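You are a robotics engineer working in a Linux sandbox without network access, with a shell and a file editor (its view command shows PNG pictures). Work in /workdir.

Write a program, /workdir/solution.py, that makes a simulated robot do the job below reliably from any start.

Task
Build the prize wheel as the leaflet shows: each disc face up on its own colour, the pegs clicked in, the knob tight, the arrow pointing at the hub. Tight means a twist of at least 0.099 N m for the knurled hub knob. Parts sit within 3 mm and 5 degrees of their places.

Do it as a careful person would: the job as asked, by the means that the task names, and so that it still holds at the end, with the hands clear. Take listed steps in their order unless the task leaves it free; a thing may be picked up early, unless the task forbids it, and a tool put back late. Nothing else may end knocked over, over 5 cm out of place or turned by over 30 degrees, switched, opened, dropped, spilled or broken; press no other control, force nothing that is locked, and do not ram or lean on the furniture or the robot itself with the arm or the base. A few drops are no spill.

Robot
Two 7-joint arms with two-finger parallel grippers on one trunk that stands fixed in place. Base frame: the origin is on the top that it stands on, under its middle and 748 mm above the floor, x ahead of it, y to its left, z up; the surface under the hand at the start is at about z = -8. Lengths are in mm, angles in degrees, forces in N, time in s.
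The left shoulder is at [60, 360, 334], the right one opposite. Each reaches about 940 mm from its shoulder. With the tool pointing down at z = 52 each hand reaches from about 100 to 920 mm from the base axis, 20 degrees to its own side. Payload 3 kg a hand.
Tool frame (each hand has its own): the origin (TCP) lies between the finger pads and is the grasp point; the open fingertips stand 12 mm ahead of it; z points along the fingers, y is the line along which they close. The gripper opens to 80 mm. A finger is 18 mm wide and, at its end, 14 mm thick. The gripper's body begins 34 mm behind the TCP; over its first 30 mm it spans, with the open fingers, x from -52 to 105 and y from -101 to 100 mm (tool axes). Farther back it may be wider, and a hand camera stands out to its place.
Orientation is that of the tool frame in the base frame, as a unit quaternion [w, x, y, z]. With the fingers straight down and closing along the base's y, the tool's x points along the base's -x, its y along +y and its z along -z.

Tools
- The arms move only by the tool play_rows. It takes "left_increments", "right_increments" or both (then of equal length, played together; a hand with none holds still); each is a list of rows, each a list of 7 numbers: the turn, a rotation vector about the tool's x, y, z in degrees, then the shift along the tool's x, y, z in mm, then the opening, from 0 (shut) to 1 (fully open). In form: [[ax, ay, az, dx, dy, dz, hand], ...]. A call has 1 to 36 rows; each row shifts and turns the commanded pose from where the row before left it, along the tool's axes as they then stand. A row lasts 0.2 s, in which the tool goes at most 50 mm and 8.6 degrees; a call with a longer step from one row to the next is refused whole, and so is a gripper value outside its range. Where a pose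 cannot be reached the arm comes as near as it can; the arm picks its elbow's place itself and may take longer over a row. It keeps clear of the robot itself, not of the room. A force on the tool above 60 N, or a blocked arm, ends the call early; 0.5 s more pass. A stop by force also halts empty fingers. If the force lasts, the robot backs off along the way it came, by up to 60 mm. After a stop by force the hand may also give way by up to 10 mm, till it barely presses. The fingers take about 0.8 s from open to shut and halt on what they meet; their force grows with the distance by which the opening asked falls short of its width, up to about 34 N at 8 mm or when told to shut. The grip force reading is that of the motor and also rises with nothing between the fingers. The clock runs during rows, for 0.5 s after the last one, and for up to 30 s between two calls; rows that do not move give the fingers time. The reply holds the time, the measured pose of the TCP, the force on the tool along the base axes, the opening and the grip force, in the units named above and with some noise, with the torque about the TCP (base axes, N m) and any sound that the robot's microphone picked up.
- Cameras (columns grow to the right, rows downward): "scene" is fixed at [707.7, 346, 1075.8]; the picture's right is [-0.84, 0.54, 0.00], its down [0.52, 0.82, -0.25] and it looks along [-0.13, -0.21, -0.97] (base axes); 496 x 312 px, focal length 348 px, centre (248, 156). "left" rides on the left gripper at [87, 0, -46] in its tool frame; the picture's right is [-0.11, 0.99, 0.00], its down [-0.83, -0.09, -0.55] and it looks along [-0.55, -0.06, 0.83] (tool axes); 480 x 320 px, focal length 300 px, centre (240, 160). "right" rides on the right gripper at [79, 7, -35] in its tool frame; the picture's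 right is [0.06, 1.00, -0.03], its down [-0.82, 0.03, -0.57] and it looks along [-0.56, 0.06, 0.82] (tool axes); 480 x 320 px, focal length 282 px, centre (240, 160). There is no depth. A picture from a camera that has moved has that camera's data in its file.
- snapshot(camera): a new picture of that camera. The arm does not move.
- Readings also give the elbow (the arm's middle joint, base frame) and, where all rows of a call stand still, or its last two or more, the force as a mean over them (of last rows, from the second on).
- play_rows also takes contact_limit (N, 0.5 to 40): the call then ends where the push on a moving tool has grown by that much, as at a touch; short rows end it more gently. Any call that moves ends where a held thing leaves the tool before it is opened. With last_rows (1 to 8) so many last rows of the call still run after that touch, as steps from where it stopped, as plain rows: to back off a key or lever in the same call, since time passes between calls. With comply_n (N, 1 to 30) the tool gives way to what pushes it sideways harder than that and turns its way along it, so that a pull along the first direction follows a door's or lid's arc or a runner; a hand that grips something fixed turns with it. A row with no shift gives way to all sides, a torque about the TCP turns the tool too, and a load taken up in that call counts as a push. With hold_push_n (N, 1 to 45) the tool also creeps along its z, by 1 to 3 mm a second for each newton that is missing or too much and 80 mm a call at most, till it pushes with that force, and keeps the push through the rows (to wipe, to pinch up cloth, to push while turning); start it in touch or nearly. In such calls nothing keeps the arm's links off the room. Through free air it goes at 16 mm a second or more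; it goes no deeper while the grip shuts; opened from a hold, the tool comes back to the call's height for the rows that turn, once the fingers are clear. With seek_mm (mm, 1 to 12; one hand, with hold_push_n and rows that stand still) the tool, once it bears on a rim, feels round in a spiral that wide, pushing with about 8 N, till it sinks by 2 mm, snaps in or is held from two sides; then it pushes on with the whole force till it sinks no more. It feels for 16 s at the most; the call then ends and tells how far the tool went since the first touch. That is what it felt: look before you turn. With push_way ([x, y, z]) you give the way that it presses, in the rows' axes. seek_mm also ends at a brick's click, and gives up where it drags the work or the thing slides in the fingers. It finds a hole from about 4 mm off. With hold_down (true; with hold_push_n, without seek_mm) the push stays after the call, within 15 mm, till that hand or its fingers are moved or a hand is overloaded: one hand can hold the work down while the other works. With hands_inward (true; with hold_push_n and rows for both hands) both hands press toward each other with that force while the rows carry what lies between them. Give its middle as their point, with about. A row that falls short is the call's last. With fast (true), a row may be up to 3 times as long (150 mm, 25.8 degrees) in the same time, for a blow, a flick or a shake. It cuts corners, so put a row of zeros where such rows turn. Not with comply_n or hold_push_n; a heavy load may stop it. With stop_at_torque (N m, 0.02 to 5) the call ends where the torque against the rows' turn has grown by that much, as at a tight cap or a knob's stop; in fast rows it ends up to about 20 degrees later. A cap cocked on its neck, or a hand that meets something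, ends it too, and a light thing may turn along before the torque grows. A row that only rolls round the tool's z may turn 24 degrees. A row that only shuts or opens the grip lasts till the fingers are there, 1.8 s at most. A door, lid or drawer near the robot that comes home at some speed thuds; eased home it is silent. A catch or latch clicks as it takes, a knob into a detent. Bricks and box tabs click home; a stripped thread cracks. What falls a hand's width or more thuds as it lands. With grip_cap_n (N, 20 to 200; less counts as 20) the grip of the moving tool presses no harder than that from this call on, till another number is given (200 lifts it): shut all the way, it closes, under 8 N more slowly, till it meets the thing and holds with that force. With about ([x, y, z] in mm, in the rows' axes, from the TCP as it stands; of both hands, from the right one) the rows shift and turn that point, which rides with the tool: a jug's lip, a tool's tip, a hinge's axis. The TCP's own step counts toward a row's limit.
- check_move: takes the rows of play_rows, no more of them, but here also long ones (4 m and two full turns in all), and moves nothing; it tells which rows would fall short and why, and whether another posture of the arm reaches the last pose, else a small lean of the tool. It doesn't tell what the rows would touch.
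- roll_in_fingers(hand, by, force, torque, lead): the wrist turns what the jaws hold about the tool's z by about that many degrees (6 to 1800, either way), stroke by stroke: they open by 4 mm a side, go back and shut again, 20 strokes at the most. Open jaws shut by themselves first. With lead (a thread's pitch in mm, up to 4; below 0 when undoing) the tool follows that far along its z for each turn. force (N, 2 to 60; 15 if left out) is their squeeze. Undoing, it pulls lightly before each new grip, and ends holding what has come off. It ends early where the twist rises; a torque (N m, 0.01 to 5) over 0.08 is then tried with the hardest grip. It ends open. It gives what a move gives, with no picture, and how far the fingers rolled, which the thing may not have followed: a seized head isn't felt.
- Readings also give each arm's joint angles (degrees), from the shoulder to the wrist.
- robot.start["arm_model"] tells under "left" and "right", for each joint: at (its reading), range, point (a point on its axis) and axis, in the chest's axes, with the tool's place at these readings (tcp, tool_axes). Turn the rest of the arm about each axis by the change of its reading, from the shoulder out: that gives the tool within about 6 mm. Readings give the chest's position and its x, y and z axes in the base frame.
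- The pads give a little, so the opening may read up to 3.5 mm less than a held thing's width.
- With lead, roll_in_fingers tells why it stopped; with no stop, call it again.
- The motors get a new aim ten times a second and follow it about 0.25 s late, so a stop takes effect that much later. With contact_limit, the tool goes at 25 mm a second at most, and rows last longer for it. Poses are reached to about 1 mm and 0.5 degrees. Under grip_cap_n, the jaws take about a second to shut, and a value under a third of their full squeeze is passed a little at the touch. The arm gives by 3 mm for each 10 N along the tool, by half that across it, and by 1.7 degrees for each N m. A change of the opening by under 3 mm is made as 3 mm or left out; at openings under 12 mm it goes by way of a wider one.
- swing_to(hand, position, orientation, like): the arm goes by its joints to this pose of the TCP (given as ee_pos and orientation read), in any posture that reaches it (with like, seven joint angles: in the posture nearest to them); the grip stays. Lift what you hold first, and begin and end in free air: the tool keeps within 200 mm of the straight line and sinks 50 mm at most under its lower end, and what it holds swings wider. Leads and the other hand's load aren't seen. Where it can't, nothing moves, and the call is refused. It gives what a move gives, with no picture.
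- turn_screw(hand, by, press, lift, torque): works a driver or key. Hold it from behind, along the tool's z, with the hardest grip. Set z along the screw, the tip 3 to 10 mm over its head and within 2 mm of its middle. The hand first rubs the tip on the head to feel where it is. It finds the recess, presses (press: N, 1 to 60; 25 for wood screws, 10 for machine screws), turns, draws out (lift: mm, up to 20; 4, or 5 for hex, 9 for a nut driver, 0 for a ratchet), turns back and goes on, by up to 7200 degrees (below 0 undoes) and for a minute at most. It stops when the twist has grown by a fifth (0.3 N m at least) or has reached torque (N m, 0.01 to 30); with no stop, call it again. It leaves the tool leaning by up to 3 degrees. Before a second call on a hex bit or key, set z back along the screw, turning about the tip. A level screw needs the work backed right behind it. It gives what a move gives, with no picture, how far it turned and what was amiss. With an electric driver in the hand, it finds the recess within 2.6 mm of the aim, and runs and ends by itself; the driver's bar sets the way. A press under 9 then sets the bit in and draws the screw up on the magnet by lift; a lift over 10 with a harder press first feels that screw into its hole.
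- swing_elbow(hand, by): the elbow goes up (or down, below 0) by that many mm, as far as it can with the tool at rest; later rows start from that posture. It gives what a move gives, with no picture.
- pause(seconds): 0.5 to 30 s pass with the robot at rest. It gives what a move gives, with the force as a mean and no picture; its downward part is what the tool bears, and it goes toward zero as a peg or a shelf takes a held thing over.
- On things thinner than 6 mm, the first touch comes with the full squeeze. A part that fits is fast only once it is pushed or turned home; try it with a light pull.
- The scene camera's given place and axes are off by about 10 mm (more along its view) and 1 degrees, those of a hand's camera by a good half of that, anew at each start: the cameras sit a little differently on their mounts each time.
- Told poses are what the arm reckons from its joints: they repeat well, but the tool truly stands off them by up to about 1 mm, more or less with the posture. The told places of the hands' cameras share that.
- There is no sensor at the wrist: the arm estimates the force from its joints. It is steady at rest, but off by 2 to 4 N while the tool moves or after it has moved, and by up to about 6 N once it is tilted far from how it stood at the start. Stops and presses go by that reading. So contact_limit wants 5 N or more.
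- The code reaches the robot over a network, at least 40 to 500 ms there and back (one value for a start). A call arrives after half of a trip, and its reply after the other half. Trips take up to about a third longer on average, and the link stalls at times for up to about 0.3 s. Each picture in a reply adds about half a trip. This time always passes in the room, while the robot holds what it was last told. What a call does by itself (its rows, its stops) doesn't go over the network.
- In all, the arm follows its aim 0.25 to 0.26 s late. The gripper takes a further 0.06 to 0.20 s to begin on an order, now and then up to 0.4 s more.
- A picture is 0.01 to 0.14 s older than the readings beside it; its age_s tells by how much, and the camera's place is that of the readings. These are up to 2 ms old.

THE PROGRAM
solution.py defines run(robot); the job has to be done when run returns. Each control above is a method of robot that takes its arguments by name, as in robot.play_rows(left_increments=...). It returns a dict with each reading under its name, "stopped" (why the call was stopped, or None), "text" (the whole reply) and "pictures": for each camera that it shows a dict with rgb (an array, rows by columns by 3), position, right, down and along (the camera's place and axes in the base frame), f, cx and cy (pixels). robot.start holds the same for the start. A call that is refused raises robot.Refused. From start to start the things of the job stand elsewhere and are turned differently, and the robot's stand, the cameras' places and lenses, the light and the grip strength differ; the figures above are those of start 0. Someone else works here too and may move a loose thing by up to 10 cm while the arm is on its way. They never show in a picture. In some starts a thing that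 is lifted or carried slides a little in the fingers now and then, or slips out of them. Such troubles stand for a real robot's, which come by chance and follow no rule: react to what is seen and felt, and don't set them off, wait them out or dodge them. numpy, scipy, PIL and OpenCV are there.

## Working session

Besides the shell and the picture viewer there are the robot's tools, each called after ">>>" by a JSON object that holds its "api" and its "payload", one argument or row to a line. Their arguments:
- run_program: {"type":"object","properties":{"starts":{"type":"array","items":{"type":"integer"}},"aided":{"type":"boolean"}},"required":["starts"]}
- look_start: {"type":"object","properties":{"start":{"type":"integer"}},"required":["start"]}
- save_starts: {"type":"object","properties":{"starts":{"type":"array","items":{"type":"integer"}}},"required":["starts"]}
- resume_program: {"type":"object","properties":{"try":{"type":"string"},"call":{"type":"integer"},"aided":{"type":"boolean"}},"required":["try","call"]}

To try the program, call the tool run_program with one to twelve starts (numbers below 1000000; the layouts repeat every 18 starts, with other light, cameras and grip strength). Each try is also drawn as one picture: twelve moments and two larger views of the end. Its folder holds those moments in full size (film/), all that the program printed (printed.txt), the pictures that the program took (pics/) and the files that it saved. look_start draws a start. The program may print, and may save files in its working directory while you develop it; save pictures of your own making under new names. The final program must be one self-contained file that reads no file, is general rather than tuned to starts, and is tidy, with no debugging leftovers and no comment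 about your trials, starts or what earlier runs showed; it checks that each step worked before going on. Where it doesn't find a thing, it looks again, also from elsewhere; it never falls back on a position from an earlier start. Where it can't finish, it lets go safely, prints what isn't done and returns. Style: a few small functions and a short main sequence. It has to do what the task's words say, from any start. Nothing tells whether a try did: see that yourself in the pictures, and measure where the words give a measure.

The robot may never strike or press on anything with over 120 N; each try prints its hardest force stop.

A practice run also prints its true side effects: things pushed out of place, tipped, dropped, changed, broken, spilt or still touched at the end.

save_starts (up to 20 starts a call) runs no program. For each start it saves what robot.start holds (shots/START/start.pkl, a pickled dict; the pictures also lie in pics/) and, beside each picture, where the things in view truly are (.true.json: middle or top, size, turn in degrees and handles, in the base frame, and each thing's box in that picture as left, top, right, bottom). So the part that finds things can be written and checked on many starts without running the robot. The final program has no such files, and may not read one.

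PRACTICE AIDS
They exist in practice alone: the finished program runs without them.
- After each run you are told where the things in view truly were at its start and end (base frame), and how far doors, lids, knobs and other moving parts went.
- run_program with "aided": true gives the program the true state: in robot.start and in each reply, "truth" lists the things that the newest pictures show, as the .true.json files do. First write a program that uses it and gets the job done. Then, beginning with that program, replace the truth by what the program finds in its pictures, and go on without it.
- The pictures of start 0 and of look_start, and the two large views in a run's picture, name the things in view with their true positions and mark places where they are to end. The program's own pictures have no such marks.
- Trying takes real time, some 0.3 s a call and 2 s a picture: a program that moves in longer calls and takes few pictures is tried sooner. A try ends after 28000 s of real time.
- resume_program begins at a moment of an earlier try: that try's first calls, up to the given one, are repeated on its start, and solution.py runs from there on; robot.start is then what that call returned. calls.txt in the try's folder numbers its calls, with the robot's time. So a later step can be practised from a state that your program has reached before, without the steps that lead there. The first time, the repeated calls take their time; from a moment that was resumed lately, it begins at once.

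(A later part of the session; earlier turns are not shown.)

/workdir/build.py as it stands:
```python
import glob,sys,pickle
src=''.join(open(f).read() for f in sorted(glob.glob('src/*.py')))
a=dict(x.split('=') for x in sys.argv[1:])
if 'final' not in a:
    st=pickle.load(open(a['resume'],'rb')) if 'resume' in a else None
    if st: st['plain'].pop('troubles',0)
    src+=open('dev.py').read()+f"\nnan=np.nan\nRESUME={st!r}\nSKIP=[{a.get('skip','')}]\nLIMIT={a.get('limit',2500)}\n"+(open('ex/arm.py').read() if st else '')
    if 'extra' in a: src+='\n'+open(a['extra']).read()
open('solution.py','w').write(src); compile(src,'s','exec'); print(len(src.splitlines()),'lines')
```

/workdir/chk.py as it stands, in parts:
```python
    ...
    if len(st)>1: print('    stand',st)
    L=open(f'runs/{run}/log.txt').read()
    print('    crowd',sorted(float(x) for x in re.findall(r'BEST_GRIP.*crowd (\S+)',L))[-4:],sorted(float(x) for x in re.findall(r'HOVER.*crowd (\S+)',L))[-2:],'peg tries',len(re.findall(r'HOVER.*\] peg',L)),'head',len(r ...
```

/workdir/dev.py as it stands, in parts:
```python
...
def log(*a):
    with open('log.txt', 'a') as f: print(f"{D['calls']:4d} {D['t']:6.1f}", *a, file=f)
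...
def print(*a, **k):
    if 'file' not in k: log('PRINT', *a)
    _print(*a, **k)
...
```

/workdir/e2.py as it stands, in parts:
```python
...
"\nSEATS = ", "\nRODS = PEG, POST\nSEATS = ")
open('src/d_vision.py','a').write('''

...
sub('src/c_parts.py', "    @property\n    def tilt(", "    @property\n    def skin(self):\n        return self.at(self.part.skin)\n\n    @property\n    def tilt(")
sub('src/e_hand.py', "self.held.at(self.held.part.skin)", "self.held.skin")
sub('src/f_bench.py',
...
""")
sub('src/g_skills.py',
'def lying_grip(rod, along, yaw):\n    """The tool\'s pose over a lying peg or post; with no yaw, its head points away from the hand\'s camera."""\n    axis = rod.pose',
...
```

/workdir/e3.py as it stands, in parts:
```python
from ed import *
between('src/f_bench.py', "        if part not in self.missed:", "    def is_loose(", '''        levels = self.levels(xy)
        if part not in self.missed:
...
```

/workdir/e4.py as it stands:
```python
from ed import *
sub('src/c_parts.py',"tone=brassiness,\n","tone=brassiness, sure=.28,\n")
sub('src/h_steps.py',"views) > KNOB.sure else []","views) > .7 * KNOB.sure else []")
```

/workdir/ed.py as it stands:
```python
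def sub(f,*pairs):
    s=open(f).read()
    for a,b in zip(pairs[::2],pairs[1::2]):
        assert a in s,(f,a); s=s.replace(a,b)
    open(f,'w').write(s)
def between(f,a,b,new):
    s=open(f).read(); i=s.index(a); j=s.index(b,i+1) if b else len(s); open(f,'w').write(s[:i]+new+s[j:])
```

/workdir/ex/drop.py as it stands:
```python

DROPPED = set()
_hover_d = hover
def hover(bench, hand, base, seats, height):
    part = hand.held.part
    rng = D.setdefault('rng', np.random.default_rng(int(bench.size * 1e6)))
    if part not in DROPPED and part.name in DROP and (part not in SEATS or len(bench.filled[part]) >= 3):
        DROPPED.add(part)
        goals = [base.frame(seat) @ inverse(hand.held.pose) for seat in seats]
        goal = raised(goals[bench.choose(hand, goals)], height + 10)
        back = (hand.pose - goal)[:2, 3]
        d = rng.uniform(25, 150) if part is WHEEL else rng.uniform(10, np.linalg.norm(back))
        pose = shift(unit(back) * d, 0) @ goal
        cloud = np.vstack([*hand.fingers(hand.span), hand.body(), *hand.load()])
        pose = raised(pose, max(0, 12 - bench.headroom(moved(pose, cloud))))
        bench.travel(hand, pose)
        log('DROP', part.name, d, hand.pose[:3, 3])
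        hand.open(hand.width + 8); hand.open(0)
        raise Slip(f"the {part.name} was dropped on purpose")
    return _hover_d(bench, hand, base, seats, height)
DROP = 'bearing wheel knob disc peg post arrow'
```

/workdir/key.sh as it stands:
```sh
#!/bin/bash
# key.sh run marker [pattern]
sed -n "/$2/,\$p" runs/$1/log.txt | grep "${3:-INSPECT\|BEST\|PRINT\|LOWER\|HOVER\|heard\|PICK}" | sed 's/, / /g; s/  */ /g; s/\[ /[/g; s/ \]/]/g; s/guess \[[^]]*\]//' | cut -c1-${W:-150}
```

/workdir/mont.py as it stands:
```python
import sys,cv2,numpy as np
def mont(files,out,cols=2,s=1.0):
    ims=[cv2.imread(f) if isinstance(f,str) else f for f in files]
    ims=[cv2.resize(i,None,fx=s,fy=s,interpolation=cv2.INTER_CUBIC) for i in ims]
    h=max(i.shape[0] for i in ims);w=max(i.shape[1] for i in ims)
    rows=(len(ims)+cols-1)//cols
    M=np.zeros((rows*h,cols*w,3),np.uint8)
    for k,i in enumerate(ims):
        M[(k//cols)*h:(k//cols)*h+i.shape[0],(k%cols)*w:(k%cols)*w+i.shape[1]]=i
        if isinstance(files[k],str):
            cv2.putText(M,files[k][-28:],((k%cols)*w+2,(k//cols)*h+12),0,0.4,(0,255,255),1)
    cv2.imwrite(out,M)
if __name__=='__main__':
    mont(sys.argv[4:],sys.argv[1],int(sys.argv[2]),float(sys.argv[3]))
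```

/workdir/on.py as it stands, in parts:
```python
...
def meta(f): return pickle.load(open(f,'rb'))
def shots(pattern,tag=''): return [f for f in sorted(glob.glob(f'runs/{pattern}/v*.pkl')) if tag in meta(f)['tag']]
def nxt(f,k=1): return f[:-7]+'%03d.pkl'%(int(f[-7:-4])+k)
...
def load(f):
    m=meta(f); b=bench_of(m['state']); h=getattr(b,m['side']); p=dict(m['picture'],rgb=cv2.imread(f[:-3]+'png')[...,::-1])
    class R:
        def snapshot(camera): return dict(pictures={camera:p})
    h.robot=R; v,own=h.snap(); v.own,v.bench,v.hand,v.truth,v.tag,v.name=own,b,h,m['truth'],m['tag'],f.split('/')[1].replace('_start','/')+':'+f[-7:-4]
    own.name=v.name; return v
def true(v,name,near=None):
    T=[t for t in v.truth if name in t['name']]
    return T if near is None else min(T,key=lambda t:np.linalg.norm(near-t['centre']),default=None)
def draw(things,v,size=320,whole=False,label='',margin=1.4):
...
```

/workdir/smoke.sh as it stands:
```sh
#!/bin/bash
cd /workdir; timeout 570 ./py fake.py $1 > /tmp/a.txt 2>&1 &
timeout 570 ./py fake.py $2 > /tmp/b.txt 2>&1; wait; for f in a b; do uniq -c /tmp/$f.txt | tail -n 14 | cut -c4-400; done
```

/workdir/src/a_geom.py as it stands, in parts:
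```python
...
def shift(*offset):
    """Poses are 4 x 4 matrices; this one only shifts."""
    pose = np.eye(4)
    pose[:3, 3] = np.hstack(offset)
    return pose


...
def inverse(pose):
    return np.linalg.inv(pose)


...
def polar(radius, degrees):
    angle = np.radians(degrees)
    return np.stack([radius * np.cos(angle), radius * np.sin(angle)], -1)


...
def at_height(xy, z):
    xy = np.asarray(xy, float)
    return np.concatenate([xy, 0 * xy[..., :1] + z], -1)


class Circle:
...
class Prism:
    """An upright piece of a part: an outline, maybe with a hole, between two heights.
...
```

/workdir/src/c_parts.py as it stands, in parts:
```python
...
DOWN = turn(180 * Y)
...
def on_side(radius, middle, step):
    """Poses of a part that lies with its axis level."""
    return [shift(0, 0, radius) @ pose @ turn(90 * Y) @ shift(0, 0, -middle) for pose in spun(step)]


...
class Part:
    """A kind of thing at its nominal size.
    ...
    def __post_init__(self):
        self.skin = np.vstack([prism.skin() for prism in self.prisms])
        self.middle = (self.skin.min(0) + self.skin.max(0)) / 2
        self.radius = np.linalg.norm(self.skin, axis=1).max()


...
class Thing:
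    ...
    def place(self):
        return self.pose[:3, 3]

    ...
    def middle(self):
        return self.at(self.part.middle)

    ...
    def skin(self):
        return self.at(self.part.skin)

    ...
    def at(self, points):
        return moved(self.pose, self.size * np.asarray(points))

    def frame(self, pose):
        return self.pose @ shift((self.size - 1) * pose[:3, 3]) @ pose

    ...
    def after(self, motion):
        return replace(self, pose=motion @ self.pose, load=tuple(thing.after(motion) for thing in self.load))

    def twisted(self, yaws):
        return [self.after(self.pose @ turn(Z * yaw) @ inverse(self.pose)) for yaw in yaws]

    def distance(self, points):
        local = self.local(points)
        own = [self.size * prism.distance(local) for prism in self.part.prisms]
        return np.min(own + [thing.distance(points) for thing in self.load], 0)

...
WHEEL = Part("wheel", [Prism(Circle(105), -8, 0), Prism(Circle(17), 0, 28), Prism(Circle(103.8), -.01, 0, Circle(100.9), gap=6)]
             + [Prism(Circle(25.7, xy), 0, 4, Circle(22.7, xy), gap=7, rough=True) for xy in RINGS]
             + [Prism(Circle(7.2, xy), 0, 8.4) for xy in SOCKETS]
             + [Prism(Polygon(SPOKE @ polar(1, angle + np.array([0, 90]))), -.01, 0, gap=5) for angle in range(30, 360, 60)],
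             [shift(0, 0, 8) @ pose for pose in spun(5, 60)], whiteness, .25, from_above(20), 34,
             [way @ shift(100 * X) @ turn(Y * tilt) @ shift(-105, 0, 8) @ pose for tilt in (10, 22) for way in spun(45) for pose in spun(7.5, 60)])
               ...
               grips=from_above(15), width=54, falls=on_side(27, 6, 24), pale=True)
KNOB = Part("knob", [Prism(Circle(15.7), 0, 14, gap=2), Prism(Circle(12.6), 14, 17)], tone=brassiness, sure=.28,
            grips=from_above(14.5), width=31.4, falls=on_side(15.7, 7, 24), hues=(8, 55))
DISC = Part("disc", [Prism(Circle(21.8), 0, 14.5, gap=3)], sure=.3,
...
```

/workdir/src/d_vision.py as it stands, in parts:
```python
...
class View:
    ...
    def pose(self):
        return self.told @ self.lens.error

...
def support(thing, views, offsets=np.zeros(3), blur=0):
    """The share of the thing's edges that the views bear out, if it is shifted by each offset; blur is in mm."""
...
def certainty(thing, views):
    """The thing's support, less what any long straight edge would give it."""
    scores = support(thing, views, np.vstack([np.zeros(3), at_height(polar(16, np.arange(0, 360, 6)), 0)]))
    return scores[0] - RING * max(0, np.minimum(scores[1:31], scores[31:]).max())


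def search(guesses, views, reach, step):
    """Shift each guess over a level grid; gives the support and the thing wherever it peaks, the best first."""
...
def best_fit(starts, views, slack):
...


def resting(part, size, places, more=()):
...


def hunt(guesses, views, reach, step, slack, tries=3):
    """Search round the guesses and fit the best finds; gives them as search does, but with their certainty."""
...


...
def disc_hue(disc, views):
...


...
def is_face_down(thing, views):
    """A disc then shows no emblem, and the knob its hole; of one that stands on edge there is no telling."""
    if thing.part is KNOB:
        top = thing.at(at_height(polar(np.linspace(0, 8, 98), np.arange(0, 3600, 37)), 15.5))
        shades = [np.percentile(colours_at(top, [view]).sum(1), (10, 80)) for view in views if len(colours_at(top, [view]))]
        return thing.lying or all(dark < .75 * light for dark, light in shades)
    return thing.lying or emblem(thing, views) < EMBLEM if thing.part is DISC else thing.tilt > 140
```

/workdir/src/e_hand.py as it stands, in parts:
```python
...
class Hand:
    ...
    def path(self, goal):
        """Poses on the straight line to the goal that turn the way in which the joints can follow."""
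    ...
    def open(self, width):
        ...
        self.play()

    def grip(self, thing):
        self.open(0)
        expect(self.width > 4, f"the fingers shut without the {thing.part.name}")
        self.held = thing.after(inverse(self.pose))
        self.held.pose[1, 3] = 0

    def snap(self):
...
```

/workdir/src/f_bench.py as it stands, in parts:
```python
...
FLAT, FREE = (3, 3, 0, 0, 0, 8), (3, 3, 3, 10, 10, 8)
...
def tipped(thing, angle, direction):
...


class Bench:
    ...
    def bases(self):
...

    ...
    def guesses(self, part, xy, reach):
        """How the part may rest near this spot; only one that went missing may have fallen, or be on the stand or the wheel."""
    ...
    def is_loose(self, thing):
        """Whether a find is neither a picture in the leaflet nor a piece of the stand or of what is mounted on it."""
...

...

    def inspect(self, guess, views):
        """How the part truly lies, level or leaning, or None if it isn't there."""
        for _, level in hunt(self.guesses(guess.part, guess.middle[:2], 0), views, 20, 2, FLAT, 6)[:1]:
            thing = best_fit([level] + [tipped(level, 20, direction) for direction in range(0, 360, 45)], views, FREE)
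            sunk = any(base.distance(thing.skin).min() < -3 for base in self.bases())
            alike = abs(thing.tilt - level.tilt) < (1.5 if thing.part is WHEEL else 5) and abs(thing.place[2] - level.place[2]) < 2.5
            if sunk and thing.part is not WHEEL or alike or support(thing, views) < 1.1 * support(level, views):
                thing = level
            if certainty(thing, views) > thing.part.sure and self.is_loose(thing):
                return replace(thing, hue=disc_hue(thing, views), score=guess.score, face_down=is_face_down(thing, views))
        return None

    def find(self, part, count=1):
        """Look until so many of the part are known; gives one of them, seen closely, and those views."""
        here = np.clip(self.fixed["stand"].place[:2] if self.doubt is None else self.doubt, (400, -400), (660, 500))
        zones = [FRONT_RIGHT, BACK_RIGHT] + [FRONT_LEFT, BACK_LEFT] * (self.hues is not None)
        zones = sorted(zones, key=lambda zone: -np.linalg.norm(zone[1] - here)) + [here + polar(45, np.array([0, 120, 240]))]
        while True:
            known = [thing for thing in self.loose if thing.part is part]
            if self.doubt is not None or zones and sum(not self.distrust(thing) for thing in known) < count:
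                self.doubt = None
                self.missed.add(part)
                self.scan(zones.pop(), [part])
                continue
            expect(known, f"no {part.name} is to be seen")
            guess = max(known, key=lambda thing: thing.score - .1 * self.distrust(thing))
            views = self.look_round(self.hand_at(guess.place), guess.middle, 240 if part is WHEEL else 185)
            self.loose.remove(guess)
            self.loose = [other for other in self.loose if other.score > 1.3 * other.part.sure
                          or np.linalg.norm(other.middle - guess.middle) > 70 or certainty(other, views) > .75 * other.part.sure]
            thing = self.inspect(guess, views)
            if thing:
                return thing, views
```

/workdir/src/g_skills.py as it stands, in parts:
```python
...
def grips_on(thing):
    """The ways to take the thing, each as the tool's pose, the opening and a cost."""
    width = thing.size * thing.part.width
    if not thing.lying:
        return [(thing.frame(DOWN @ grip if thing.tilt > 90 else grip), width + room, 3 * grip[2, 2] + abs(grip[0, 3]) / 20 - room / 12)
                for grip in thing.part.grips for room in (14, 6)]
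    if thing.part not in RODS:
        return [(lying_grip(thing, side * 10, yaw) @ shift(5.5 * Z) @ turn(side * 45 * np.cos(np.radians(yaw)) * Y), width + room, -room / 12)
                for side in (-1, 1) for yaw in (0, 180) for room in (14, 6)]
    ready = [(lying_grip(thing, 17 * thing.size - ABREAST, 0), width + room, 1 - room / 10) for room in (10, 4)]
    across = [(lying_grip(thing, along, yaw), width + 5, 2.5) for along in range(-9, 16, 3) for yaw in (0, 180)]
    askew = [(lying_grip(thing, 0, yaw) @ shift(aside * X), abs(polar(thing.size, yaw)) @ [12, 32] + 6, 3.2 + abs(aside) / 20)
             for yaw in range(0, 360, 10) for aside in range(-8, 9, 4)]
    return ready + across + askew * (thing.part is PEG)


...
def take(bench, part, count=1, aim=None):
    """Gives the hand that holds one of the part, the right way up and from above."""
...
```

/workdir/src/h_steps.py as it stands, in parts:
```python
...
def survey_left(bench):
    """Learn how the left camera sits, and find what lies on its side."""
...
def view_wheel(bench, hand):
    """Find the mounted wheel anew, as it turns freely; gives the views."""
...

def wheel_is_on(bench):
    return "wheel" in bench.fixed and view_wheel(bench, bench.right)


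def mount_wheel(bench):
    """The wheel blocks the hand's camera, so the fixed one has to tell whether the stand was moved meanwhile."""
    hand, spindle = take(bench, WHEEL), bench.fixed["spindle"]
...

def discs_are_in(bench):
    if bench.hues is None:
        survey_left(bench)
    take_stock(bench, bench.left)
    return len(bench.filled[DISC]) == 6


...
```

View /tmp/m.png

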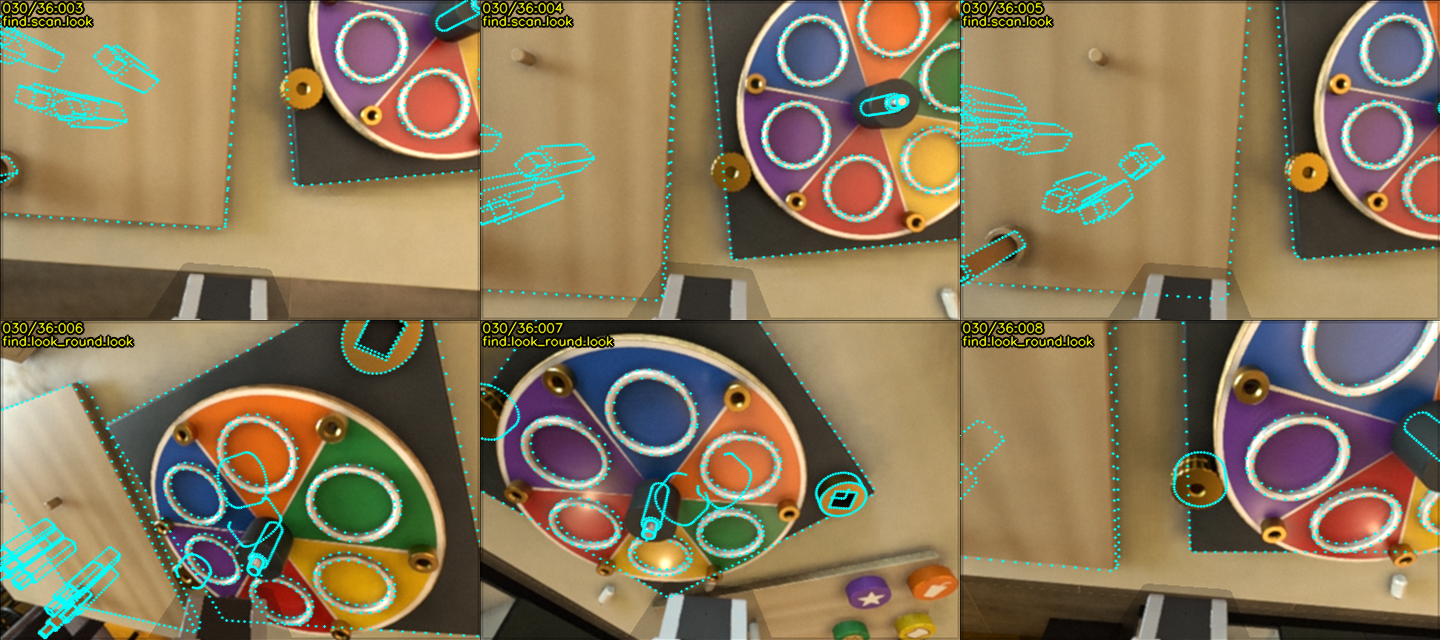

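```bash
cd /workdir && cat > t33.py <<'E'
from on import *
INV=shift(0,0,17)@DOWN
def mk(tone,capgap,hole): return Part("knob",[Prism(Circle(15.7),0,14,hole,gap=2),Prism(Circle(12.6),14,17,gap=capgap)],tone=tone,hues=(8,55))
M=dict(old=mk(brassiness,None,None),brass=mk(brassiness,2,None),col=mk(colour,2,Circle(4.3)))
pairs=[]
for f in shots('030*','screw_knob.take.find.look_round')[::2]+shots('029*','screw_knob.take.find.look_round')[::2]+shots('027*','screw_knob.take.find.look_round')[::2]:
    V=[load(f),load(nxt(f))]; c=V[1].pose[:3,3]+185*V[1].pose[:3,2]
    g=min([t for t in V[1].bench.loose if t.part is KNOB],key=lambda t:np.linalg.norm(t.middle[:2]-c[:2]))
    key=(V[0].name[:6],tuple(np.round(g.middle[:2]/30)))
    if sum(k==key for k,_,_ in pairs)<(3 if '030' in key[0] and g.middle[1]<-80 else 1): pairs.append((key,g,V))
ims=[]
for key,g,V in pairs:
    b=V[1].bench; b.missed={KNOB}; L=[t.place for t in b.guesses(KNOB,g.middle[:2],0) if t.tilt<1]; s=f'{V[0].name} {np.round(g.middle[:2])}'
    for n,P in M.items():
        r=[]
        for R in [np.eye(4)],[INV],on_side(15.7,7,24):
            P.rests=R; h=hunt(resting(P,b.size,L),V,20,2,FLAT,6); r.append(h[0] if h else (0,None))
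        s+=f' | {n} '+' '.join(f'{x[0]:.2f}' for x in r)
        if '030' in key[0] and g.middle[1]<-80 and n!='old' and r[1][1] and len(ims)<6: ims+=[draw([r[1][1]],v,size=240,margin=2,label=n) for v in V]
    print(s)
cv2.imwrite('/tmp/m.png',np.hstack(ims))
E
./py t33.py
```

```text
030/36:006 [457.  19.] | old 0.17 0.17 0.24 | brass 0.12 0.17 0.24 | col 0.18 0.19 0.23
030/36:008 [564. -94.] | old 0.15 0.33 0.27 | brass 0.10 0.33 0.24 | col 0.26 0.41 0.21
030/36:013 [562. -96.] | old 0.14 0.31 0.27 | brass 0.11 0.31 0.22 | col 0.26 0.42 0.19
030/36:015 [561.  61.] | old 0.17 0.17 0.22 | brass 0.11 0.17 0.20 | col 0.17 0.19 0.23
030/36:020 [565. -96.] | old 0.13 0.24 0.19 | brass 0.11 0.24 0.19 | col 0.26 0.33 0.17
030/36:022 [543.  63.] | old 0.22 0.11 0.24 | brass 0.15 0.11 0.24 | col 0.16 0.19 0.21
030/36:024 [406.  93.] | old 0.32 0.30 0.28 | brass 0.21 0.30 0.23 | col 0.34 0.36 0.23
030/36:035 [ 583. -112.] | old 0.17 0.14 0.24 | brass 0.10 0.14 0.25 | col 0.17 0.20 0.23
030/36:037 [403.  86.] | old 0.38 0.34 0.26 | brass 0.24 0.34 0.20 | col 0.34 0.36 0.23
030/36:067 [ 633. -358.] | old 0.00 0.00 0.12 | brass 0.00 0.00 0.08 | col 0.24 0.18 0.16
030/36:074 [474.  36.] | old 0.00 0.08 0.13 | brass 0.00 0.08 0.09 | col 0.15 0.13 0.07
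030/36:084 [402. 106.] | old 0.39 0.32 0.27 | brass 0.26 0.32 0.23 | col 0.35 0.36 0.19
030/36:086 [417. -43.] | old 0.00 0.00 0.12 | brass 0.00 0.00 0.00 | col 0.07 0.00 0.08
030/36:121 [612.  -9.] | old 0.00 0.00 0.00 | brass 0.00 0.00 0.00 | col 0.00 0.00 0.11
029/36:044 [ 644. -296.] | old 0.38 0.27 0.29 | brass 0.31 0.27 0.28 | col 0.34 0.27 0.25
029/36:052 [564. -94.] | old 0.16 0.32 0.24 | brass 0.10 0.32 0.20 | col 0.27 0.39 0.17
029/36:054 [453.  24.] | old 0.15 0.18 0.26 | brass 0.11 0.18 0.24 | col 0.18 0.19 0.20
029/36:064 [549.  68.] | old 0.20 0.13 0.23 | brass 0.10 0.13 0.18 | col 0.15 0.19 0.20
029/36:074 [556.  70.] | old 0.21 0.15 0.25 | brass 0.09 0.15 0.21 | col 0.17 0.20 0.24
029/36:098 [406.  98.] | old 0.33 0.29 0.25 | brass 0.23 0.29 0.24 | col 0.33 0.36 0.25
029/36:102 [427.   0.] | old 0.13 0.11 0.20 | brass 0.11 0.11 0.18 | col 0.22 0.17 0.17
029/39:044 [ 594. -234.] | old 0.44 0.20 0.26 | brass 0.33 0.20 0.21 | col 0.31 0.21 0.19
029/39:060 [ 615. -151.] | old 0.45 0.24 0.23 | brass 0.33 0.24 0.22 | col 0.33 0.21 0.18
029/39:068 [547.   5.] | old 0.29 0.27 0.20 | brass 0.19 0.27 0.20 | col 0.28 0.24 0.16
029/39:076 [532. 160.] | old 0.21 0.18 0.26 | brass 0.14 0.18 0.23 | col 0.15 0.18 0.21
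029/39:084 [439. 220.] | old 0.37 0.27 0.24 | brass 0.25 0.27 0.23 | col 0.33 0.36 0.25
029/39:092 [ 300. -379.] | old 0.00 0.00 0.09 | brass 0.00 0.00 0.00 | col 0.04 0.00 0.10
029/41:044 [ 592. -213.] | old 0.51 0.23 0.26 | brass 0.37 0.23 0.25 | col 0.37 0.22 0.21
029/41:052 [483.  13.] | old 0.48 0.26 0.26 | brass 0.32 0.26 0.21 | col 0.36 0.25 0.16
029/44:044 [ 629. -271.] | old 0.49 0.20 0.27 | brass 0.37 0.20 0.27 | col 0.38 0.21 0.23
029/44:052 [ 614. -220.] | old 0.48 0.22 0.25 | brass 0.37 0.22 0.24 | col 0.35 0.20 0.21
029/44:061 [542. -32.] | old 0.07 0.05 0.15 | brass 0.00 0.05 0.13 | col 0.07 0.12 0.16
029/44:066 [565.   5.] | old 0.22 0.17 0.24 | brass 0.14 0.17 0.25 | col 0.17 0.19 0.23
029/44:082 [443. 151.] | old 0.30 0.30 0.25 | brass 0.19 0.30 0.21 | col 0.31 0.35 0.23
029/44:087 [610.  20.] | old 0.00 0.00 0.11 | brass 0.00 0.00 0.12 | col 0.00 0.00 0.13
029/44:100 [513. 160.] | old 0.00 0.00 0.11 | brass 0.00 0.00 0.05 | col 0.00 0.00 0.00
027/21:029 [ 593. -234.] | old 0.40 0.21 0.25 | brass 0.30 0.21 0.22 | col 0.32 0.20 0.19
027/22:029 [ 642. -295.] | old 0.39 0.19 0.21 | brass 0.31 0.19 0.22 | col 0.33 0.19 0.22
027/23:029 [ 593. -212.] | old 0.52 0.23 0.26 | brass 0.36 0.23 0.25 | col 0.34 0.18 0.19
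027/26:029 [ 629. -271.] | old 0.46 0.22 0.25 | brass 0.35 0.22 0.27 | col 0.38 0.21 0.22
027/26:037 [ 598. -200.] | old 0.46 0.23 0.26 | brass 0.35 0.23 0.26 | col 0.37 0.20 0.22
027/29:041 [ 678. -276.] | old 0.47 0.20 0.24 | brass 0.33 0.20 0.22 | col 0.35 0.20 0.21
027/33:029 [ 641. -195.] | old 0.39 0.23 0.28 | brass 0.29 0.23 0.26 | col 0.38 0.25 0.24
027/34:029 [683. -15.] | old 0.43 0.29 0.19 | brass 0.33 0.29 0.17 | col 0.36 0.28 0.19
```

View /tmp/m.png

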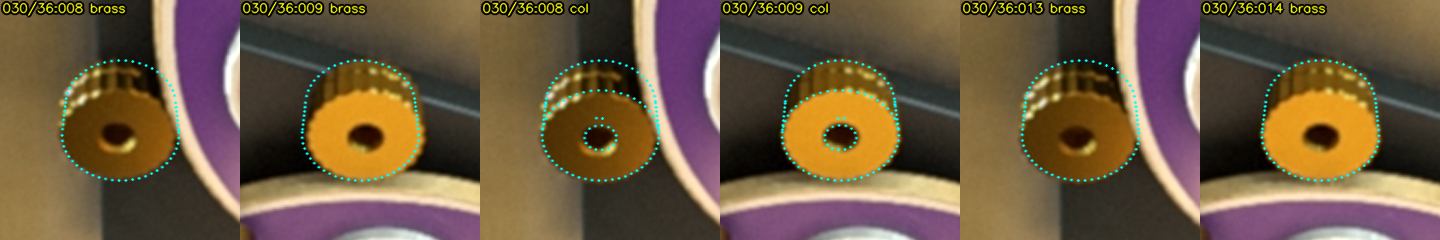

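```bash
cd /workdir && cat > e6.py <<'E'
from ed import *
sub('src/c_parts.py',"sure=.28,","sure=.27,","falls=on_side(15.7, 7, 24)","falls=[shift(0, 0, 17) @ DOWN] + on_side(15.7, 7, 24)",
"    def twisted(self", "    def flipped(self):\n        return replace(self, pose=self.frame(shift(2 * self.part.middle * Z) @ DOWN))\n\n    def twisted(self")
sub('src/d_vision.py',"top = thing.at(at_height(polar(np.linspace(0, 8, 98), np.arange(0, 3600, 37)), 15.5))","top = thing.middle + at_height(polar(np.linspace(0, 8, 98), np.arange(0, 3600, 37)), 8.5)")
sub('src/e_hand.py',"        self.held = thing.after(inverse(self.pose))\n","        held = thing.after(inverse(self.pose))\n        self.held = held.flipped() if held.tilt < 55 else held\n")
sub('src/g_skills.py',"""        return [(thing.frame(DOWN @ grip if thing.tilt > 90 else grip), width""","""        upright = thing.flipped() if thing.tilt > 90 else thing
        return [(upright.frame(grip), width""")
E
./py e6.py;  python3 build.py resume=runs/029_start36/s0143.pkl skip=3,4,5,6,7 limit=700
```

```text
1635 lines
```

>>> {"api": "resume_program", "payload": {
  "try": "029_start36",
  "call": 143,
  "aided": true
}}

```text
start 36: the program ran to its end; ended at 629 s after 146 calls; force stops 0; side effects: none; picture: runs/031_start36/film.png
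truly, at the start (base frame, mm): prize wheel stand middle [511.0, 15.0, 30.0], turned 95.0 degrees; nylon bearing middle [642.0, -191.0, 11.0], turned 160.0 degrees; six-colour prize wheel middle [468.0, -267.0, 23.0], turned -127.0 degrees; red prize disc middle [514.0, 431.0, 12.0], turned 16.0 degrees; yellow prize disc middle [407.0, 376.0, 12.0], turned 110.0 degrees; green prize disc middle [480.0, 348.0, 12.0], turned 98.0 degrees; orange prize disc middle [368.0, 284.0, 12.0], turned 136.0 degrees; blue prize disc middle [426.0, 438.0, 12.0], turned 64.0 degrees; purple prize disc middle [430.0, 264.0, 12.0], turned -127.0 degrees; pointer post middle [631.0, -354.0, 42.0], turned -149.0 degrees; arrow pointer middle [589.0, 513.0, -2.0], turned 98.0 degrees; rim peg middle [574.0, 165.0, -2.0], turned 131.0 degrees; rim peg middle [571.0, 255.0, 22.0], turned 24.0 degrees; rim peg middle [592.0, 339.0, 22.0], turned 128.0 degrees; rim peg middle [695.0, 117.0, -2.0], turned 23.0 degrees; rim peg middle [657.0, 218.0, 10.0], turned 156.0 degrees
truly, at the end (base frame, mm): prize wheel stand middle [511.0, 14.0, 30.0], turned 95.0 degrees; six-colour prize wheel middle [511.0, 13.0, 42.0], turned -9.0 degrees; red prize disc middle [514.0, 431.0, 12.0], turned 16.0 degrees; yellow prize disc middle [407.0, 376.0, 12.0], turned 111.0 degrees; green prize disc middle [480.0, 348.0, 12.0], turned 98.0 degrees; orange prize disc middle [368.0, 284.0, 12.0], turned 136.0 degrees; blue prize disc middle [426.0, 438.0, 12.0], turned 64.0 degrees; purple prize disc middle [430.0, 264.0, 12.0], turned -127.0 degrees; pointer post middle [631.0, -355.0, 42.0], turned -149.0 degrees; arrow pointer middle [589.0, 513.0, -2.0], turned 98.0 degrees; rim peg middle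 [574.0, 165.0, -2.0], turned 131.0 degrees; rim peg middle [695.0, 117.0, -2.0], turned 23.0 degrees; rim peg middle [657.0, 218.0, 10.0], turned 156.0 degrees; rim peg middle [656.0, 270.0, 10.0], turned 85.0 degrees; knurled hub knob middle [521.0, 193.0, 8.0], turned -174.0 degrees; red station plug middle [489.0, 534.0, -2.0], turned 94.0 degrees
Mishap: the wheel is no longer where it was
Mishap: the wheel is no longer where it was
Mishap: the fingers met something beside the knob
Mishap: the fingers met something beside the knob
Mishap: the fingers met something beside the knob
Mishap: the fingers met something beside the knob
Not done: knob, disc, peg, disc, post, arrow
end 628.5 calls 289 pics 46
```

```bash
cd /workdir && W=150 ./key.sh 031_start36 "knob_is" "INSPECT\|BEST\|PRINT\|take.pick\|hand_over\|grip.open\|hover\|lay_down\|grasp.feel" | head -34
```

```text
 158 338.6 INSPECT  0.45 -> None 
 162 345.9 INSPECT  0.41 -> knob [564.3 -94.9 27.9] tilt 180 ERR [1.3 1.1 -0.7] true tilt 180 knurle c 0.33
 162 345.9 BEST_GRIP [564.3 -94.9 25.4] x [0.5 -0.9 -0.] open 46 crowd 0.5 z [0. 0. -1.]
 164 349.4 PIC 10 right screw_knob.take.pick
 168 356.4 r grasp.feel_to 8 [562.7 -95.6 25.0] F [1.9 1.0 1.8] w 45.7 q [-2 121 2 24 -93] 
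 169 357.7 r grip.open 1 [562.5 -95.6 24.9] F [2.2 1.0 2.0] w 31.3 q [-2 121 2 24 -93] 
 176 373.9 l hand_over.feel_to 8 [520.7 -119.1 212.8] F [3.3 -2.2 -2.2] w 46.1 q [19 118 114 66 -65] 
 177 376.0 l grip.open 1 [520.6 -118.9 212.3] F [3.8 -2.5 -1.5] w 31.1 q [19 118 114 66 -65] 
 178 377.7 r hand_over.open 1 [521.0 -130.2 213.0] F [1.4 -0.8 -0.8] w 46.3 q [15 135 90 84 -155] 
 179 380.0 l hand_over.move 3 [521.0 -54.9 212.8] F [2.8 -3.2 -2.5] w 31.1 q [16 125 110 72 -65] 
 180 381.3 r hand_over.move 2 [520.0 -160.4 212.1] F [2.6 -0.5 0.6] w 46.3 q [13 135 87 87 -155] 
 183 388.9 PIC 11 left screw_knob.hover
 183 388.9 PRINT Mishap: the wheel is no longer where it was
 194 413.6 PIC 14 left screw_knob.hover
 194 413.6 PRINT Mishap: the wheel is no longer where it was
 197 422.2 l lay_down.feel_to 19 [520.5 199.9 19.4] F [0.9 -0.5 -0.3] w 31.1 q [-7 137 12 16 -50] {'stopped': 'TOUCH'}
 214 463.4 INSPECT  0.52 -> knob [515.2 187.3 8.3] tilt 90 c 0.28
 214 463.4 BEST_GRIP [514.2 186.4 10.6] x [0.5 0.5 0.7] open 46 crowd 12.7 z [0.5 0.5 -0.7]
 216 468.4 PIC 22 right screw_knob.take.pick
 220 476.0 r grasp.feel_to 13 [514.3 186.1 25.5] F [-0.4 1.3 4.3] w 46.3 q [2 88 -142 6 -37] {'stopped': 'TOUCH'}
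 220 476.0 PRINT Mishap: the fingers met something beside the knob
 237 513.3 INSPECT  0.53 -> knob [517.7 202.6 8.3] tilt 90 c 0.42
 237 513.3 BEST_GRIP [524.7 185.3 10.6] x [-0.3 0.7 0.7] open 46 crowd 12.7 z [-0.3 0.7 -0.7]
 239 517.4 PIC 30 right screw_knob.take.pick
 243 523.5 r grasp.feel_to 13 [523.2 186.6 41.9] F [1.3 4.9 3.4] w 46.3 q [17 93 58 34 62] {'stopped': 'TOUCH'}
 243 523.5 PRINT Mishap: the fingers met something beside the knob
 258 560.5 INSPECT  0.56 -> knob [517.4 202.4 8.3] tilt 90 c 0.41
 258 560.5 BEST_GRIP [523.6 184.8 10.6] x [-0.2 0.7 0.7] open 46 crowd 12.7 z [-0.2 0.7 -0.7]
 260 565.3 PIC 38 right screw_knob.take.pick
 264 571.5 r grasp.feel_to 14 [523.7 186.3 42.2] F [1.0 1.4 2.3] w 46.3 q [37 95 31 24 76] {'stopped': 'TOUCH'}
 264 571.5 PRINT Mishap: the fingers met something beside the knob
 281 611.6 INSPECT  0.54 -> knob [517. 201.2 7.5] tilt 100 c 0.39
 281 611.6 BEST_GRIP [516.5 202. 10.] x [0.5 -0.7 0.6] open 46 crowd 0.4 z [0.3 -0.5 -0.8]
 283 615.1 PIC 46 right screw_knob.take.pick
```

```bash
cd /workdir; cat > t34.py <<'E'
from on import *
INV=shift(0,0,17)@DOWN
def mk(tone,capgap,hole): return Part("knob",[Prism(Circle(15.7),0,14,hole,gap=2),Prism(Circle(12.6),14,17,gap=capgap)],tone=tone,hues=(8,55))
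M=dict(old=mk(brassiness,None,None),col=mk(colour,2,Circle(4.3)))
ims=[]
for f in shots('031*','screw_knob.take.find.look_round')[4::2]:
    V=[load(f),load(nxt(f))]; c=V[1].pose[:3,3]+185*V[1].pose[:3,2]
    g=min([t for t in V[1].bench.loose if t.part is KNOB],key=lambda t:np.linalg.norm(t.middle[:2]-c[:2]))
    b=V[1].bench; b.missed={KNOB}; L=[t.place for t in b.guesses(KNOB,g.middle[:2],0) if t.tilt<1]; s=f'{V[0].name} {np.round(g.middle[:2])}'
    for n,P in M.items():
        r=[]
        for R in [np.eye(4)],[INV],on_side(15.7,7,24):
            P.rests=R; h=hunt(resting(P,b.size,L),V,20,2,FLAT,6); l=h[0][1]; t=best_fit([l]+[tipped(l,20,d) for d in range(0,360,45)],V,FREE); r.append((support(t,V),t))
        s+=f' | {n} '+' '.join(f'{x[0]:.2f}/{x[1].tilt:.0f}' for x in r)
        if len(ims)<4: ims+=[draw([max(r,key=lambda x:x[0])[1]],v,size=280,margin=2,label=n) for v in V]
    print(s,[(t['centre'],t['tilt']) for v in V for t in true(v,'knob')][:1])
cv2.imwrite('/tmp/m.png',np.hstack(ims))
E
./py t34.py
```

```text
031/36:020 [521. 194.] | old 0.28/10 0.45/151 0.29/94 | col 0.33/15 0.38/154 0.25/93 [([521.0, 193.0, 8.0], 36)]
031/36:028 [521. 194.] | old 0.28/20 0.46/150 0.46/90 | col 0.36/17 0.39/154 0.32/108 [([521.0, 193.0, 8.0], 36)]
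031/36:036 [522. 194.] | old 0.42/28 0.44/151 0.47/88 | col 0.31/22 0.40/151 0.31/87 [([521.0, 193.0, 8.0], 36)]
031/36:044 [522. 194.] | old 0.48/28 0.48/153 0.39/100 | col 0.31/20 0.42/148 0.36/96 [([521.0, 193.0, 8.0], 36)]
```

View /tmp/m.png

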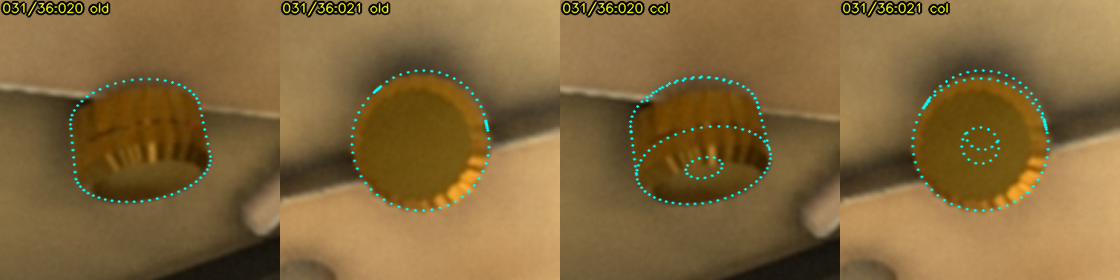

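```bash
cd /workdir && cat > e7.py <<'E'
from ed import *
between('src/f_bench.py', "    def inspect(", "    def find(", '''    def level_or_leaning(self, level, views):
        thing = best_fit([level] + [tipped(level, 20, direction) for direction in range(0, 360, 45)], views, FREE)
        sunk = thing.part is not WHEEL and any(base.distance(thing.skin).min() < -3 for base in self.bases())
        alike = abs(thing.tilt - level.tilt) < (1.5 if thing.part is WHEEL else 5) and abs(thing.place[2] - level.place[2]) < 2.5
        return level if sunk or alike or support(thing, views) < 1.1 * support(level, views) else thing

    def inspect(self, guess, views):
        """How the part truly lies, or None if it isn't there. The knob looks much the same lying, so that takes more proof."""
        guesses = self.guesses(guess.part, guess.middle[:2], 0)
        found = [self.level_or_leaning(level, views) for tilt in (0, 90, 180)
                 for _, level in hunt([thing for thing in guesses if abs(thing.tilt - tilt) < 45], views, 20, 2, FLAT, 6)[:1]]
        scores = [certainty(thing, views) * self.is_loose(thing) - .06 * (thing.part is KNOB and thing.lying) for thing in found]
        if max(scores, default=0) < guess.part.sure:
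            return None
        thing = found[np.argmax(scores)]
        return replace(thing, hue=disc_hue(thing, views), score=guess.score, face_down=is_face_down(thing, views))

''')
sub('src/h_steps.py', """def discs_are_in(bench):
    if bench.hues is None:
        survey_left(bench)
""", "def discs_are_in(bench):\n",
"""def wheel_is_on(bench):
    return "wheel" in bench.fixed and view_wheel(bench, bench.right)
""", """def wheel_is_on(bench):
    if "wheel" in bench.fixed:
        view_wheel(bench, bench.right)
        survey_left(bench)
    return "wheel" in bench.fixed
""")
E
./py e7.py; cat > t35.py <<'E'
from on import *
import re
F=[f for f in shots('02[479]*','take.find.look_round') if 'look_round' in meta(nxt(f))['tag'] and os.path.exists(nxt(f,2))] if 0 else []
for run in sorted(glob.glob('runs/02[479]_*')):
    last=[]
    for l in open(run+'/log.txt'):
        if ' PIC ' in l: last.append(int(l.split()[3]))
        if ' INSPECT ' in l: F.append((f'{run}/v{last[-2]:03d}.pkl',l))
n=bad=0
for f,l in F[int(sys.argv[1])::2]:
    V=[load(f),load(nxt(f))]; b=V[1].bench; p=np.array(re.search(r'guess \[([^]]*)\]',l).group(1).split(),float)
    g=min(b.loose,key=lambda t:np.linalg.norm(t.place-p)); b.loose.remove(g); b.missed={g.part} if g.part is not WHEEL or g.tilt>2 or g.place[2]>b.table+23 else set()
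    if b.missed=={WHEEL}: continue
    t=b.inspect(g,V); old=re.search(r'-> \S+ \[([^]]*)\] tilt (\d+)',l); n+=1
    if bool(t)!=bool(old) or t and (np.linalg.norm(t.place-np.array(old.group(1).split(),float))>1.5 or abs(t.tilt-int(old.group(2)))>5 or t.face_down):
        bad+=1; print(V[0].name,g.part.name,t and f'{np.round(t.place)} {t.tilt:.0f} c {certainty(t,V):.2f} fd {t.face_down}','| was',re.sub(r' +',' ',l.split('->')[1].strip())[:90],flush=True)
print(n,bad)
E
(./py t35.py 0 > /tmp/a0 & ./py t35.py 1 > /tmp/a1; wait); cat /tmp/a0 /tmp/a1 | sort | cut -c1-170
```

```text
024/10:024 knob [ 600. -261.   18.] 178 c 0.51 fd False | was knob [ 600.2 -261. 4.2] tilt 0 c 0.51
024/12:129 peg None | was peg [268.6 -20.2 12.9] tilt 0 ERR [-118.4 -18.2 -37.1] true tilt 0 rim pe c 0.22
024/9:036 knob [ 561. -271.   16.] 161 c 0.47 fd False | was knob [ 562.9 -269.2 4.8] tilt 0 c 0.46
027/23:029 knob [ 592. -212.   16.] 178 c 0.53 fd False | was knob [ 592.1 -212.1 2.3] tilt 0 ERR [ 0.1 -0.1 0.2] true tilt 0 knurle c 0.52
027/23:200 peg None | was peg [549.8 84.1 43.7] tilt 0 ERR [-0.2 0.1 -0.3] true tilt 0 rim pe c 0.39
027/29:041 knob [ 678. -276.   20.] 178 c 0.47 fd False | was knob [ 677.7 -275.8 5. ] tilt 0 c 0.47
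027/34:198 peg None | was peg [564.1 -3.3 53.1] tilt 0 ERR [ 0.1 0.7 -0.9] true tilt 1 rim pe c 0.41
027/34:212 peg None | was peg [494.8 149.9 53.1] tilt 0 ERR [-0.2 -0.1 -0.9] true tilt 2 rim pe c 0.30
029/36:052 knob [563. -96.  29.] 172 c 0.37 fd True | was None
029/36:054 knob None | was knob [438.3 27.6 29.3] tilt 31 c 0.43
029/36:062 knob [564. -97.  29.] 172 c 0.38 fd True | was None
029/36:064 knob None | was knob [544.2 64.9 30.1] tilt 28 c 0.39
029/36:072 knob [563. -95.  28.] 180 c 0.36 fd True | was None
029/36:074 knob None | was knob [544.8 68.3 29. ] tilt 31 c 0.35
029/36:082 knob [564. -95.  14.] 5 c 0.40 fd True | was knob [564.2 -94.8 14.2] tilt 5 c 0.40
029/39:044 knob [ 594. -234.   21.] 177 c 0.46 fd False | was knob [ 593.6 -233.8 7.9] tilt 0 c 0.44
029/39:052 knob [ 594. -234.   21.] 177 c 0.45 fd False | was knob [ 593.5 -233.8 7.9] tilt 0 c 0.44
029/39:076 knob None | was knob [522.4 162.7 30.7] tilt 27 c 0.34
029/39:094 knob [546.   7.  29.] 180 c 0.30 fd False | was knob [548.1 8.3 15. ] tilt 19 c 0.37
029/41:044 knob [ 592. -213.   15.] 179 c 0.53 fd False | was knob [ 591.9 -212.5 1.8] tilt 0 c 0.51
029/41:124 disc [559. 190.  11.] 90 c 0.45 fd True | was disc [562.4 196.2 2.5] tilt 22 ERR [-0. 0.1 -2. ] true tilt 90 red pr c 0.32
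029/44:044 knob [ 629. -271.   24.] 178 c 0.49 fd False | was knob [ 628.9 -270.4 9.2] tilt 0 c 0.49
029/44:052 knob [ 614. -220.   24.] 178 c 0.49 fd False | was knob [ 614.3 -219.6 9.2] tilt 0 c 0.48
029/44:066 knob None | was knob [561. 1. 34.7] tilt 29 c 0.42
029/44:074 knob None | was knob [561.2 1.9 34.1] tilt 30 c 0.43
029/44:092 knob None | was knob [560.7 0.7 35. ] tilt 29 c 0.42
029/44:102 knob None | was knob [560.7 2.4 35.1] tilt 32 c 0.37
214 13
217 14
```

```bash
cd /workdir && cat > e8.py <<'E'
from ed import *
sub('src/c_parts.py',"falls=[shift(0, 0, 17) @ DOWN] + on_side(15.7","falls=[shift(0, 0, 3)] + on_side(15.7",
"        self.middle = (self.skin.min(0) + self.skin.max(0)) / 2\n",
"        shown = np.vstack([prism.skin() for prism in self.prisms if prism.gap])\n        self.middle = (shown.min(0) + shown.max(0)) / 2\n")
E
./py e8.py; python3 build.py; ./smoke.sh "9 flip=1" "10 slip=bearing,wheel,post,disc,knob" 2>&1 | cut -c1-200 | tail -12; python3 build.py limit=2800 extra=ex/drop.py
```

```text
1641 lines
   1 ValueError: need at least one array to concatenate
   1 Traceback (most recent call last):
   1   File "/workdir/fake.py", line 18, in <module>
   1     up=stand.fitting(Part('x',[Prism(Circle(6),13,48),Prism(Circle(3.7),48,57)]),np.eye(4)); up.col=(170,165,150); W.append(up)
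   1                      ~~~~^^^^^^^^^^^^^^^^^^^^^^^^^^^^^^^^^^^^^^^^^^^^^^^^^^^^^^^
   1   File "<string>", line 13, in __init__
   1   File "/workdir/solution.py", line 280, in __post_init__
   1     shown = np.vstack([prism.skin() for prism in self.prisms if prism.gap])
   1     return _nx.concatenate(arrs, 0, dtype=dtype, casting=casting)
   1            ~~~~~~~~~~~~~~~^^^^^^^^^^^^^^^^^^^^^^^^^^^^^^^^^^^^^^^
   1 ValueError: need at least one array to concatenate
1663 lines
```

```bash
cd /workdir && grep -n "Part(" fake.py | cut -c1-220; sed -i "s/Prism(Circle(6),13,48)/Prism(Circle(6),13,48,gap=2)/" fake.py; python3 build.py; ./smoke.sh "9 flip=1" "10 slip=bearing,wheel,post,disc,knob" 2>&1 | cut -c1-160 | tail -12; python3 build.py limit=2800 extra=ex/drop.py
```

```text
18:up=stand.fitting(Part('x',[Prism(Circle(6),13,48),Prism(Circle(3.7),48,57)]),np.eye(4)); up.col=(170,165,150); W.append(up)
1641 lines
   1   File "/workdir/solution.py", line 1519, in carry_out
   1     work(bench)
   1     ~~~~^^^^^^^
   1   File "/workdir/solution.py", line 1409, in place_disc
   1     field = field_for(bench, hand.held, empty)
   1   File "/workdir/solution.py", line 1402, in field_for
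   1     return empty[linear_sum_assignment(misfit)[1][0]]
   1                  ~~~~~~~~~~~~~~~~~~~~~^^^^^^^^
   1 ValueError: matrix contains invalid numeric entries
   1 
   1 end 289.99999999999454 calls 239 pics 80
   1 cpu 218 [('wh', 0, 0, 20), ('be', 0, 0, 1), ('kn', 0, 0, 47), ('po', 163, -360, -5), ('di', -152, 352, -17), ('di', 19, 243, -5), ('di', 21, 266, -5), ('di
1663 lines
```

```bash
cd /workdir && cat smoke.sh; ls -dt /tmp/f* | head -3; for d in /tmp/fake*/; do grep -n "nan\|PRINT" $d/log.txt | cut -c1-170 | head -8; done
```

```text
#!/bin/bash
cd /workdir; timeout 570 ./py fake.py $1 > /tmp/a.txt 2>&1 &
timeout 570 ./py fake.py $2 > /tmp/b.txt 2>&1; wait; for f in a b; do uniq -c /tmp/$f.txt | tail -n 14 | cut -c4-400; donels: cannot access '/tmp/f*': No such file or directory
grep: /tmp/fake*//log.txt: No such file or directory
```

```bash
cd /workdir && grep -n "chdir\|makedirs" fake.py | cut -c1-200; head -12 /tmp/a.txt | cut -c1-150; head -9 /tmp/b.txt | cut -c1-150; for f in $(find . /tmp -name log.txt -mmin -30 2>/dev/null | grep -v runs); do echo $f; grep -n "nan\|PRINT\|INSPECT" $f | cut -c1-170 | tail -n 9; done
```

```text
5:st=on.START; src=open('solution.py').read(); d=f'/tmp/dry{LAY}'; os.system(f'rm -rf {d}; mkdir {d}'); os.chdir(d)
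end 734.0000000000263 calls 551 pics 145
cpu 107 [('wh', 0, 0, 20), ('be', 0, 0, 1), ('kn', 0, 0, 47), ('po', -57, 117, 0), ('di', -11, 59, 20), ('di', -45, -39, 20), ('di', 11, -59, 20), ('d
Mishap: the bearing slipped out of the fingers
Mishap: the wheel slipped out of the fingers
Mishap: the knob slipped out of the fingers
Mishap: the disc slipped out of the fingers
^^^^^^^
  File "/workdir/solution.py", line 1626, in carry_out
    return _carry(b, part, done, work)
  File "/workdir/solution.py", line 1519, in carry_out
    work(bench)
/tmp/dry9/log.txt
537: 319  416.6 INSPECT guess [585.  285.   20.3] 0.67 -> peg [585.  285.1  20.3] tilt 0 c 0.62
576: 344  448.0 INSPECT guess [585.  385.   20.3] 0.67 -> peg [585.  385.   20.3] tilt 0 c 0.62
615: 369  479.6 INSPECT guess [685.  285.2  20.3] 0.56 -> peg [685.  285.1  20.3] tilt 0 c 0.52
654: 394  510.4 INSPECT guess [635.  385.    9.7] 0.56 -> peg [635.  385.    9.7] tilt 90 c 0.59
709: 431  565.4 INSPECT guess [684.9 385.1   9.7] 0.42 -> peg [685.  385.    9.7] tilt 90 c 0.47
790: 481  638.6 INSPECT guess [ 615.  -263.     4.1] 0.42 -> post [ 615.  -263.     4.1] tilt 0 c 0.51
843: 514  685.2 INSPECT guess [260.1 348.   -7.4] 0.57 -> arrow [259.9 348.1  -7.4] tilt 0 c 0.62
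866: 530  707.8 INSPECT guess [480.  359.9   4.1] 1.00 -> arrow [480.  359.9   4.1] tilt 0 c 0.65
898: 551  734.0 PRINT end 734.0000000000263 calls 551 pics 145
/tmp/dry10/log.txt
165: 100  118.8 INSPECT guess [ 423.3 -212.5   10.9] 0.68 -> wheel [ 423.3 -212.5   11.2] tilt 0 c 0.65
269: 151  185.4 INSPECT guess [ 598.  -270.     3.6] 0.76 -> knob [ 598.  -270.     3.6] tilt 0 c 0.71
283: 161  196.4 PRINT Mishap: the knob slipped out of the fingers
310: 176  213.8 INSPECT guess [ 573.3 -227.8    3.6] 0.79 -> knob [ 573.2 -227.9    3.6] tilt 0 c 0.76
359: 206  253.2 INSPECT guess [446.9 344.9   3.6] 0.74 -> disc [446.9 344.9   3.6] tilt 0 c 0.76
373: 216  263.8 PRINT Mishap: the disc slipped out of the fingers
405: 231  281.0 INSPECT guess [385.  403.8  -7.9] 0.75 -> disc [384.9 403.9  -7.9] tilt 0 c 0.76
417: 239  290.0 PRINT ^^^^^^^
430: 239  290.0 PRINT end 289.99999999999454 calls 239 pics 80
```

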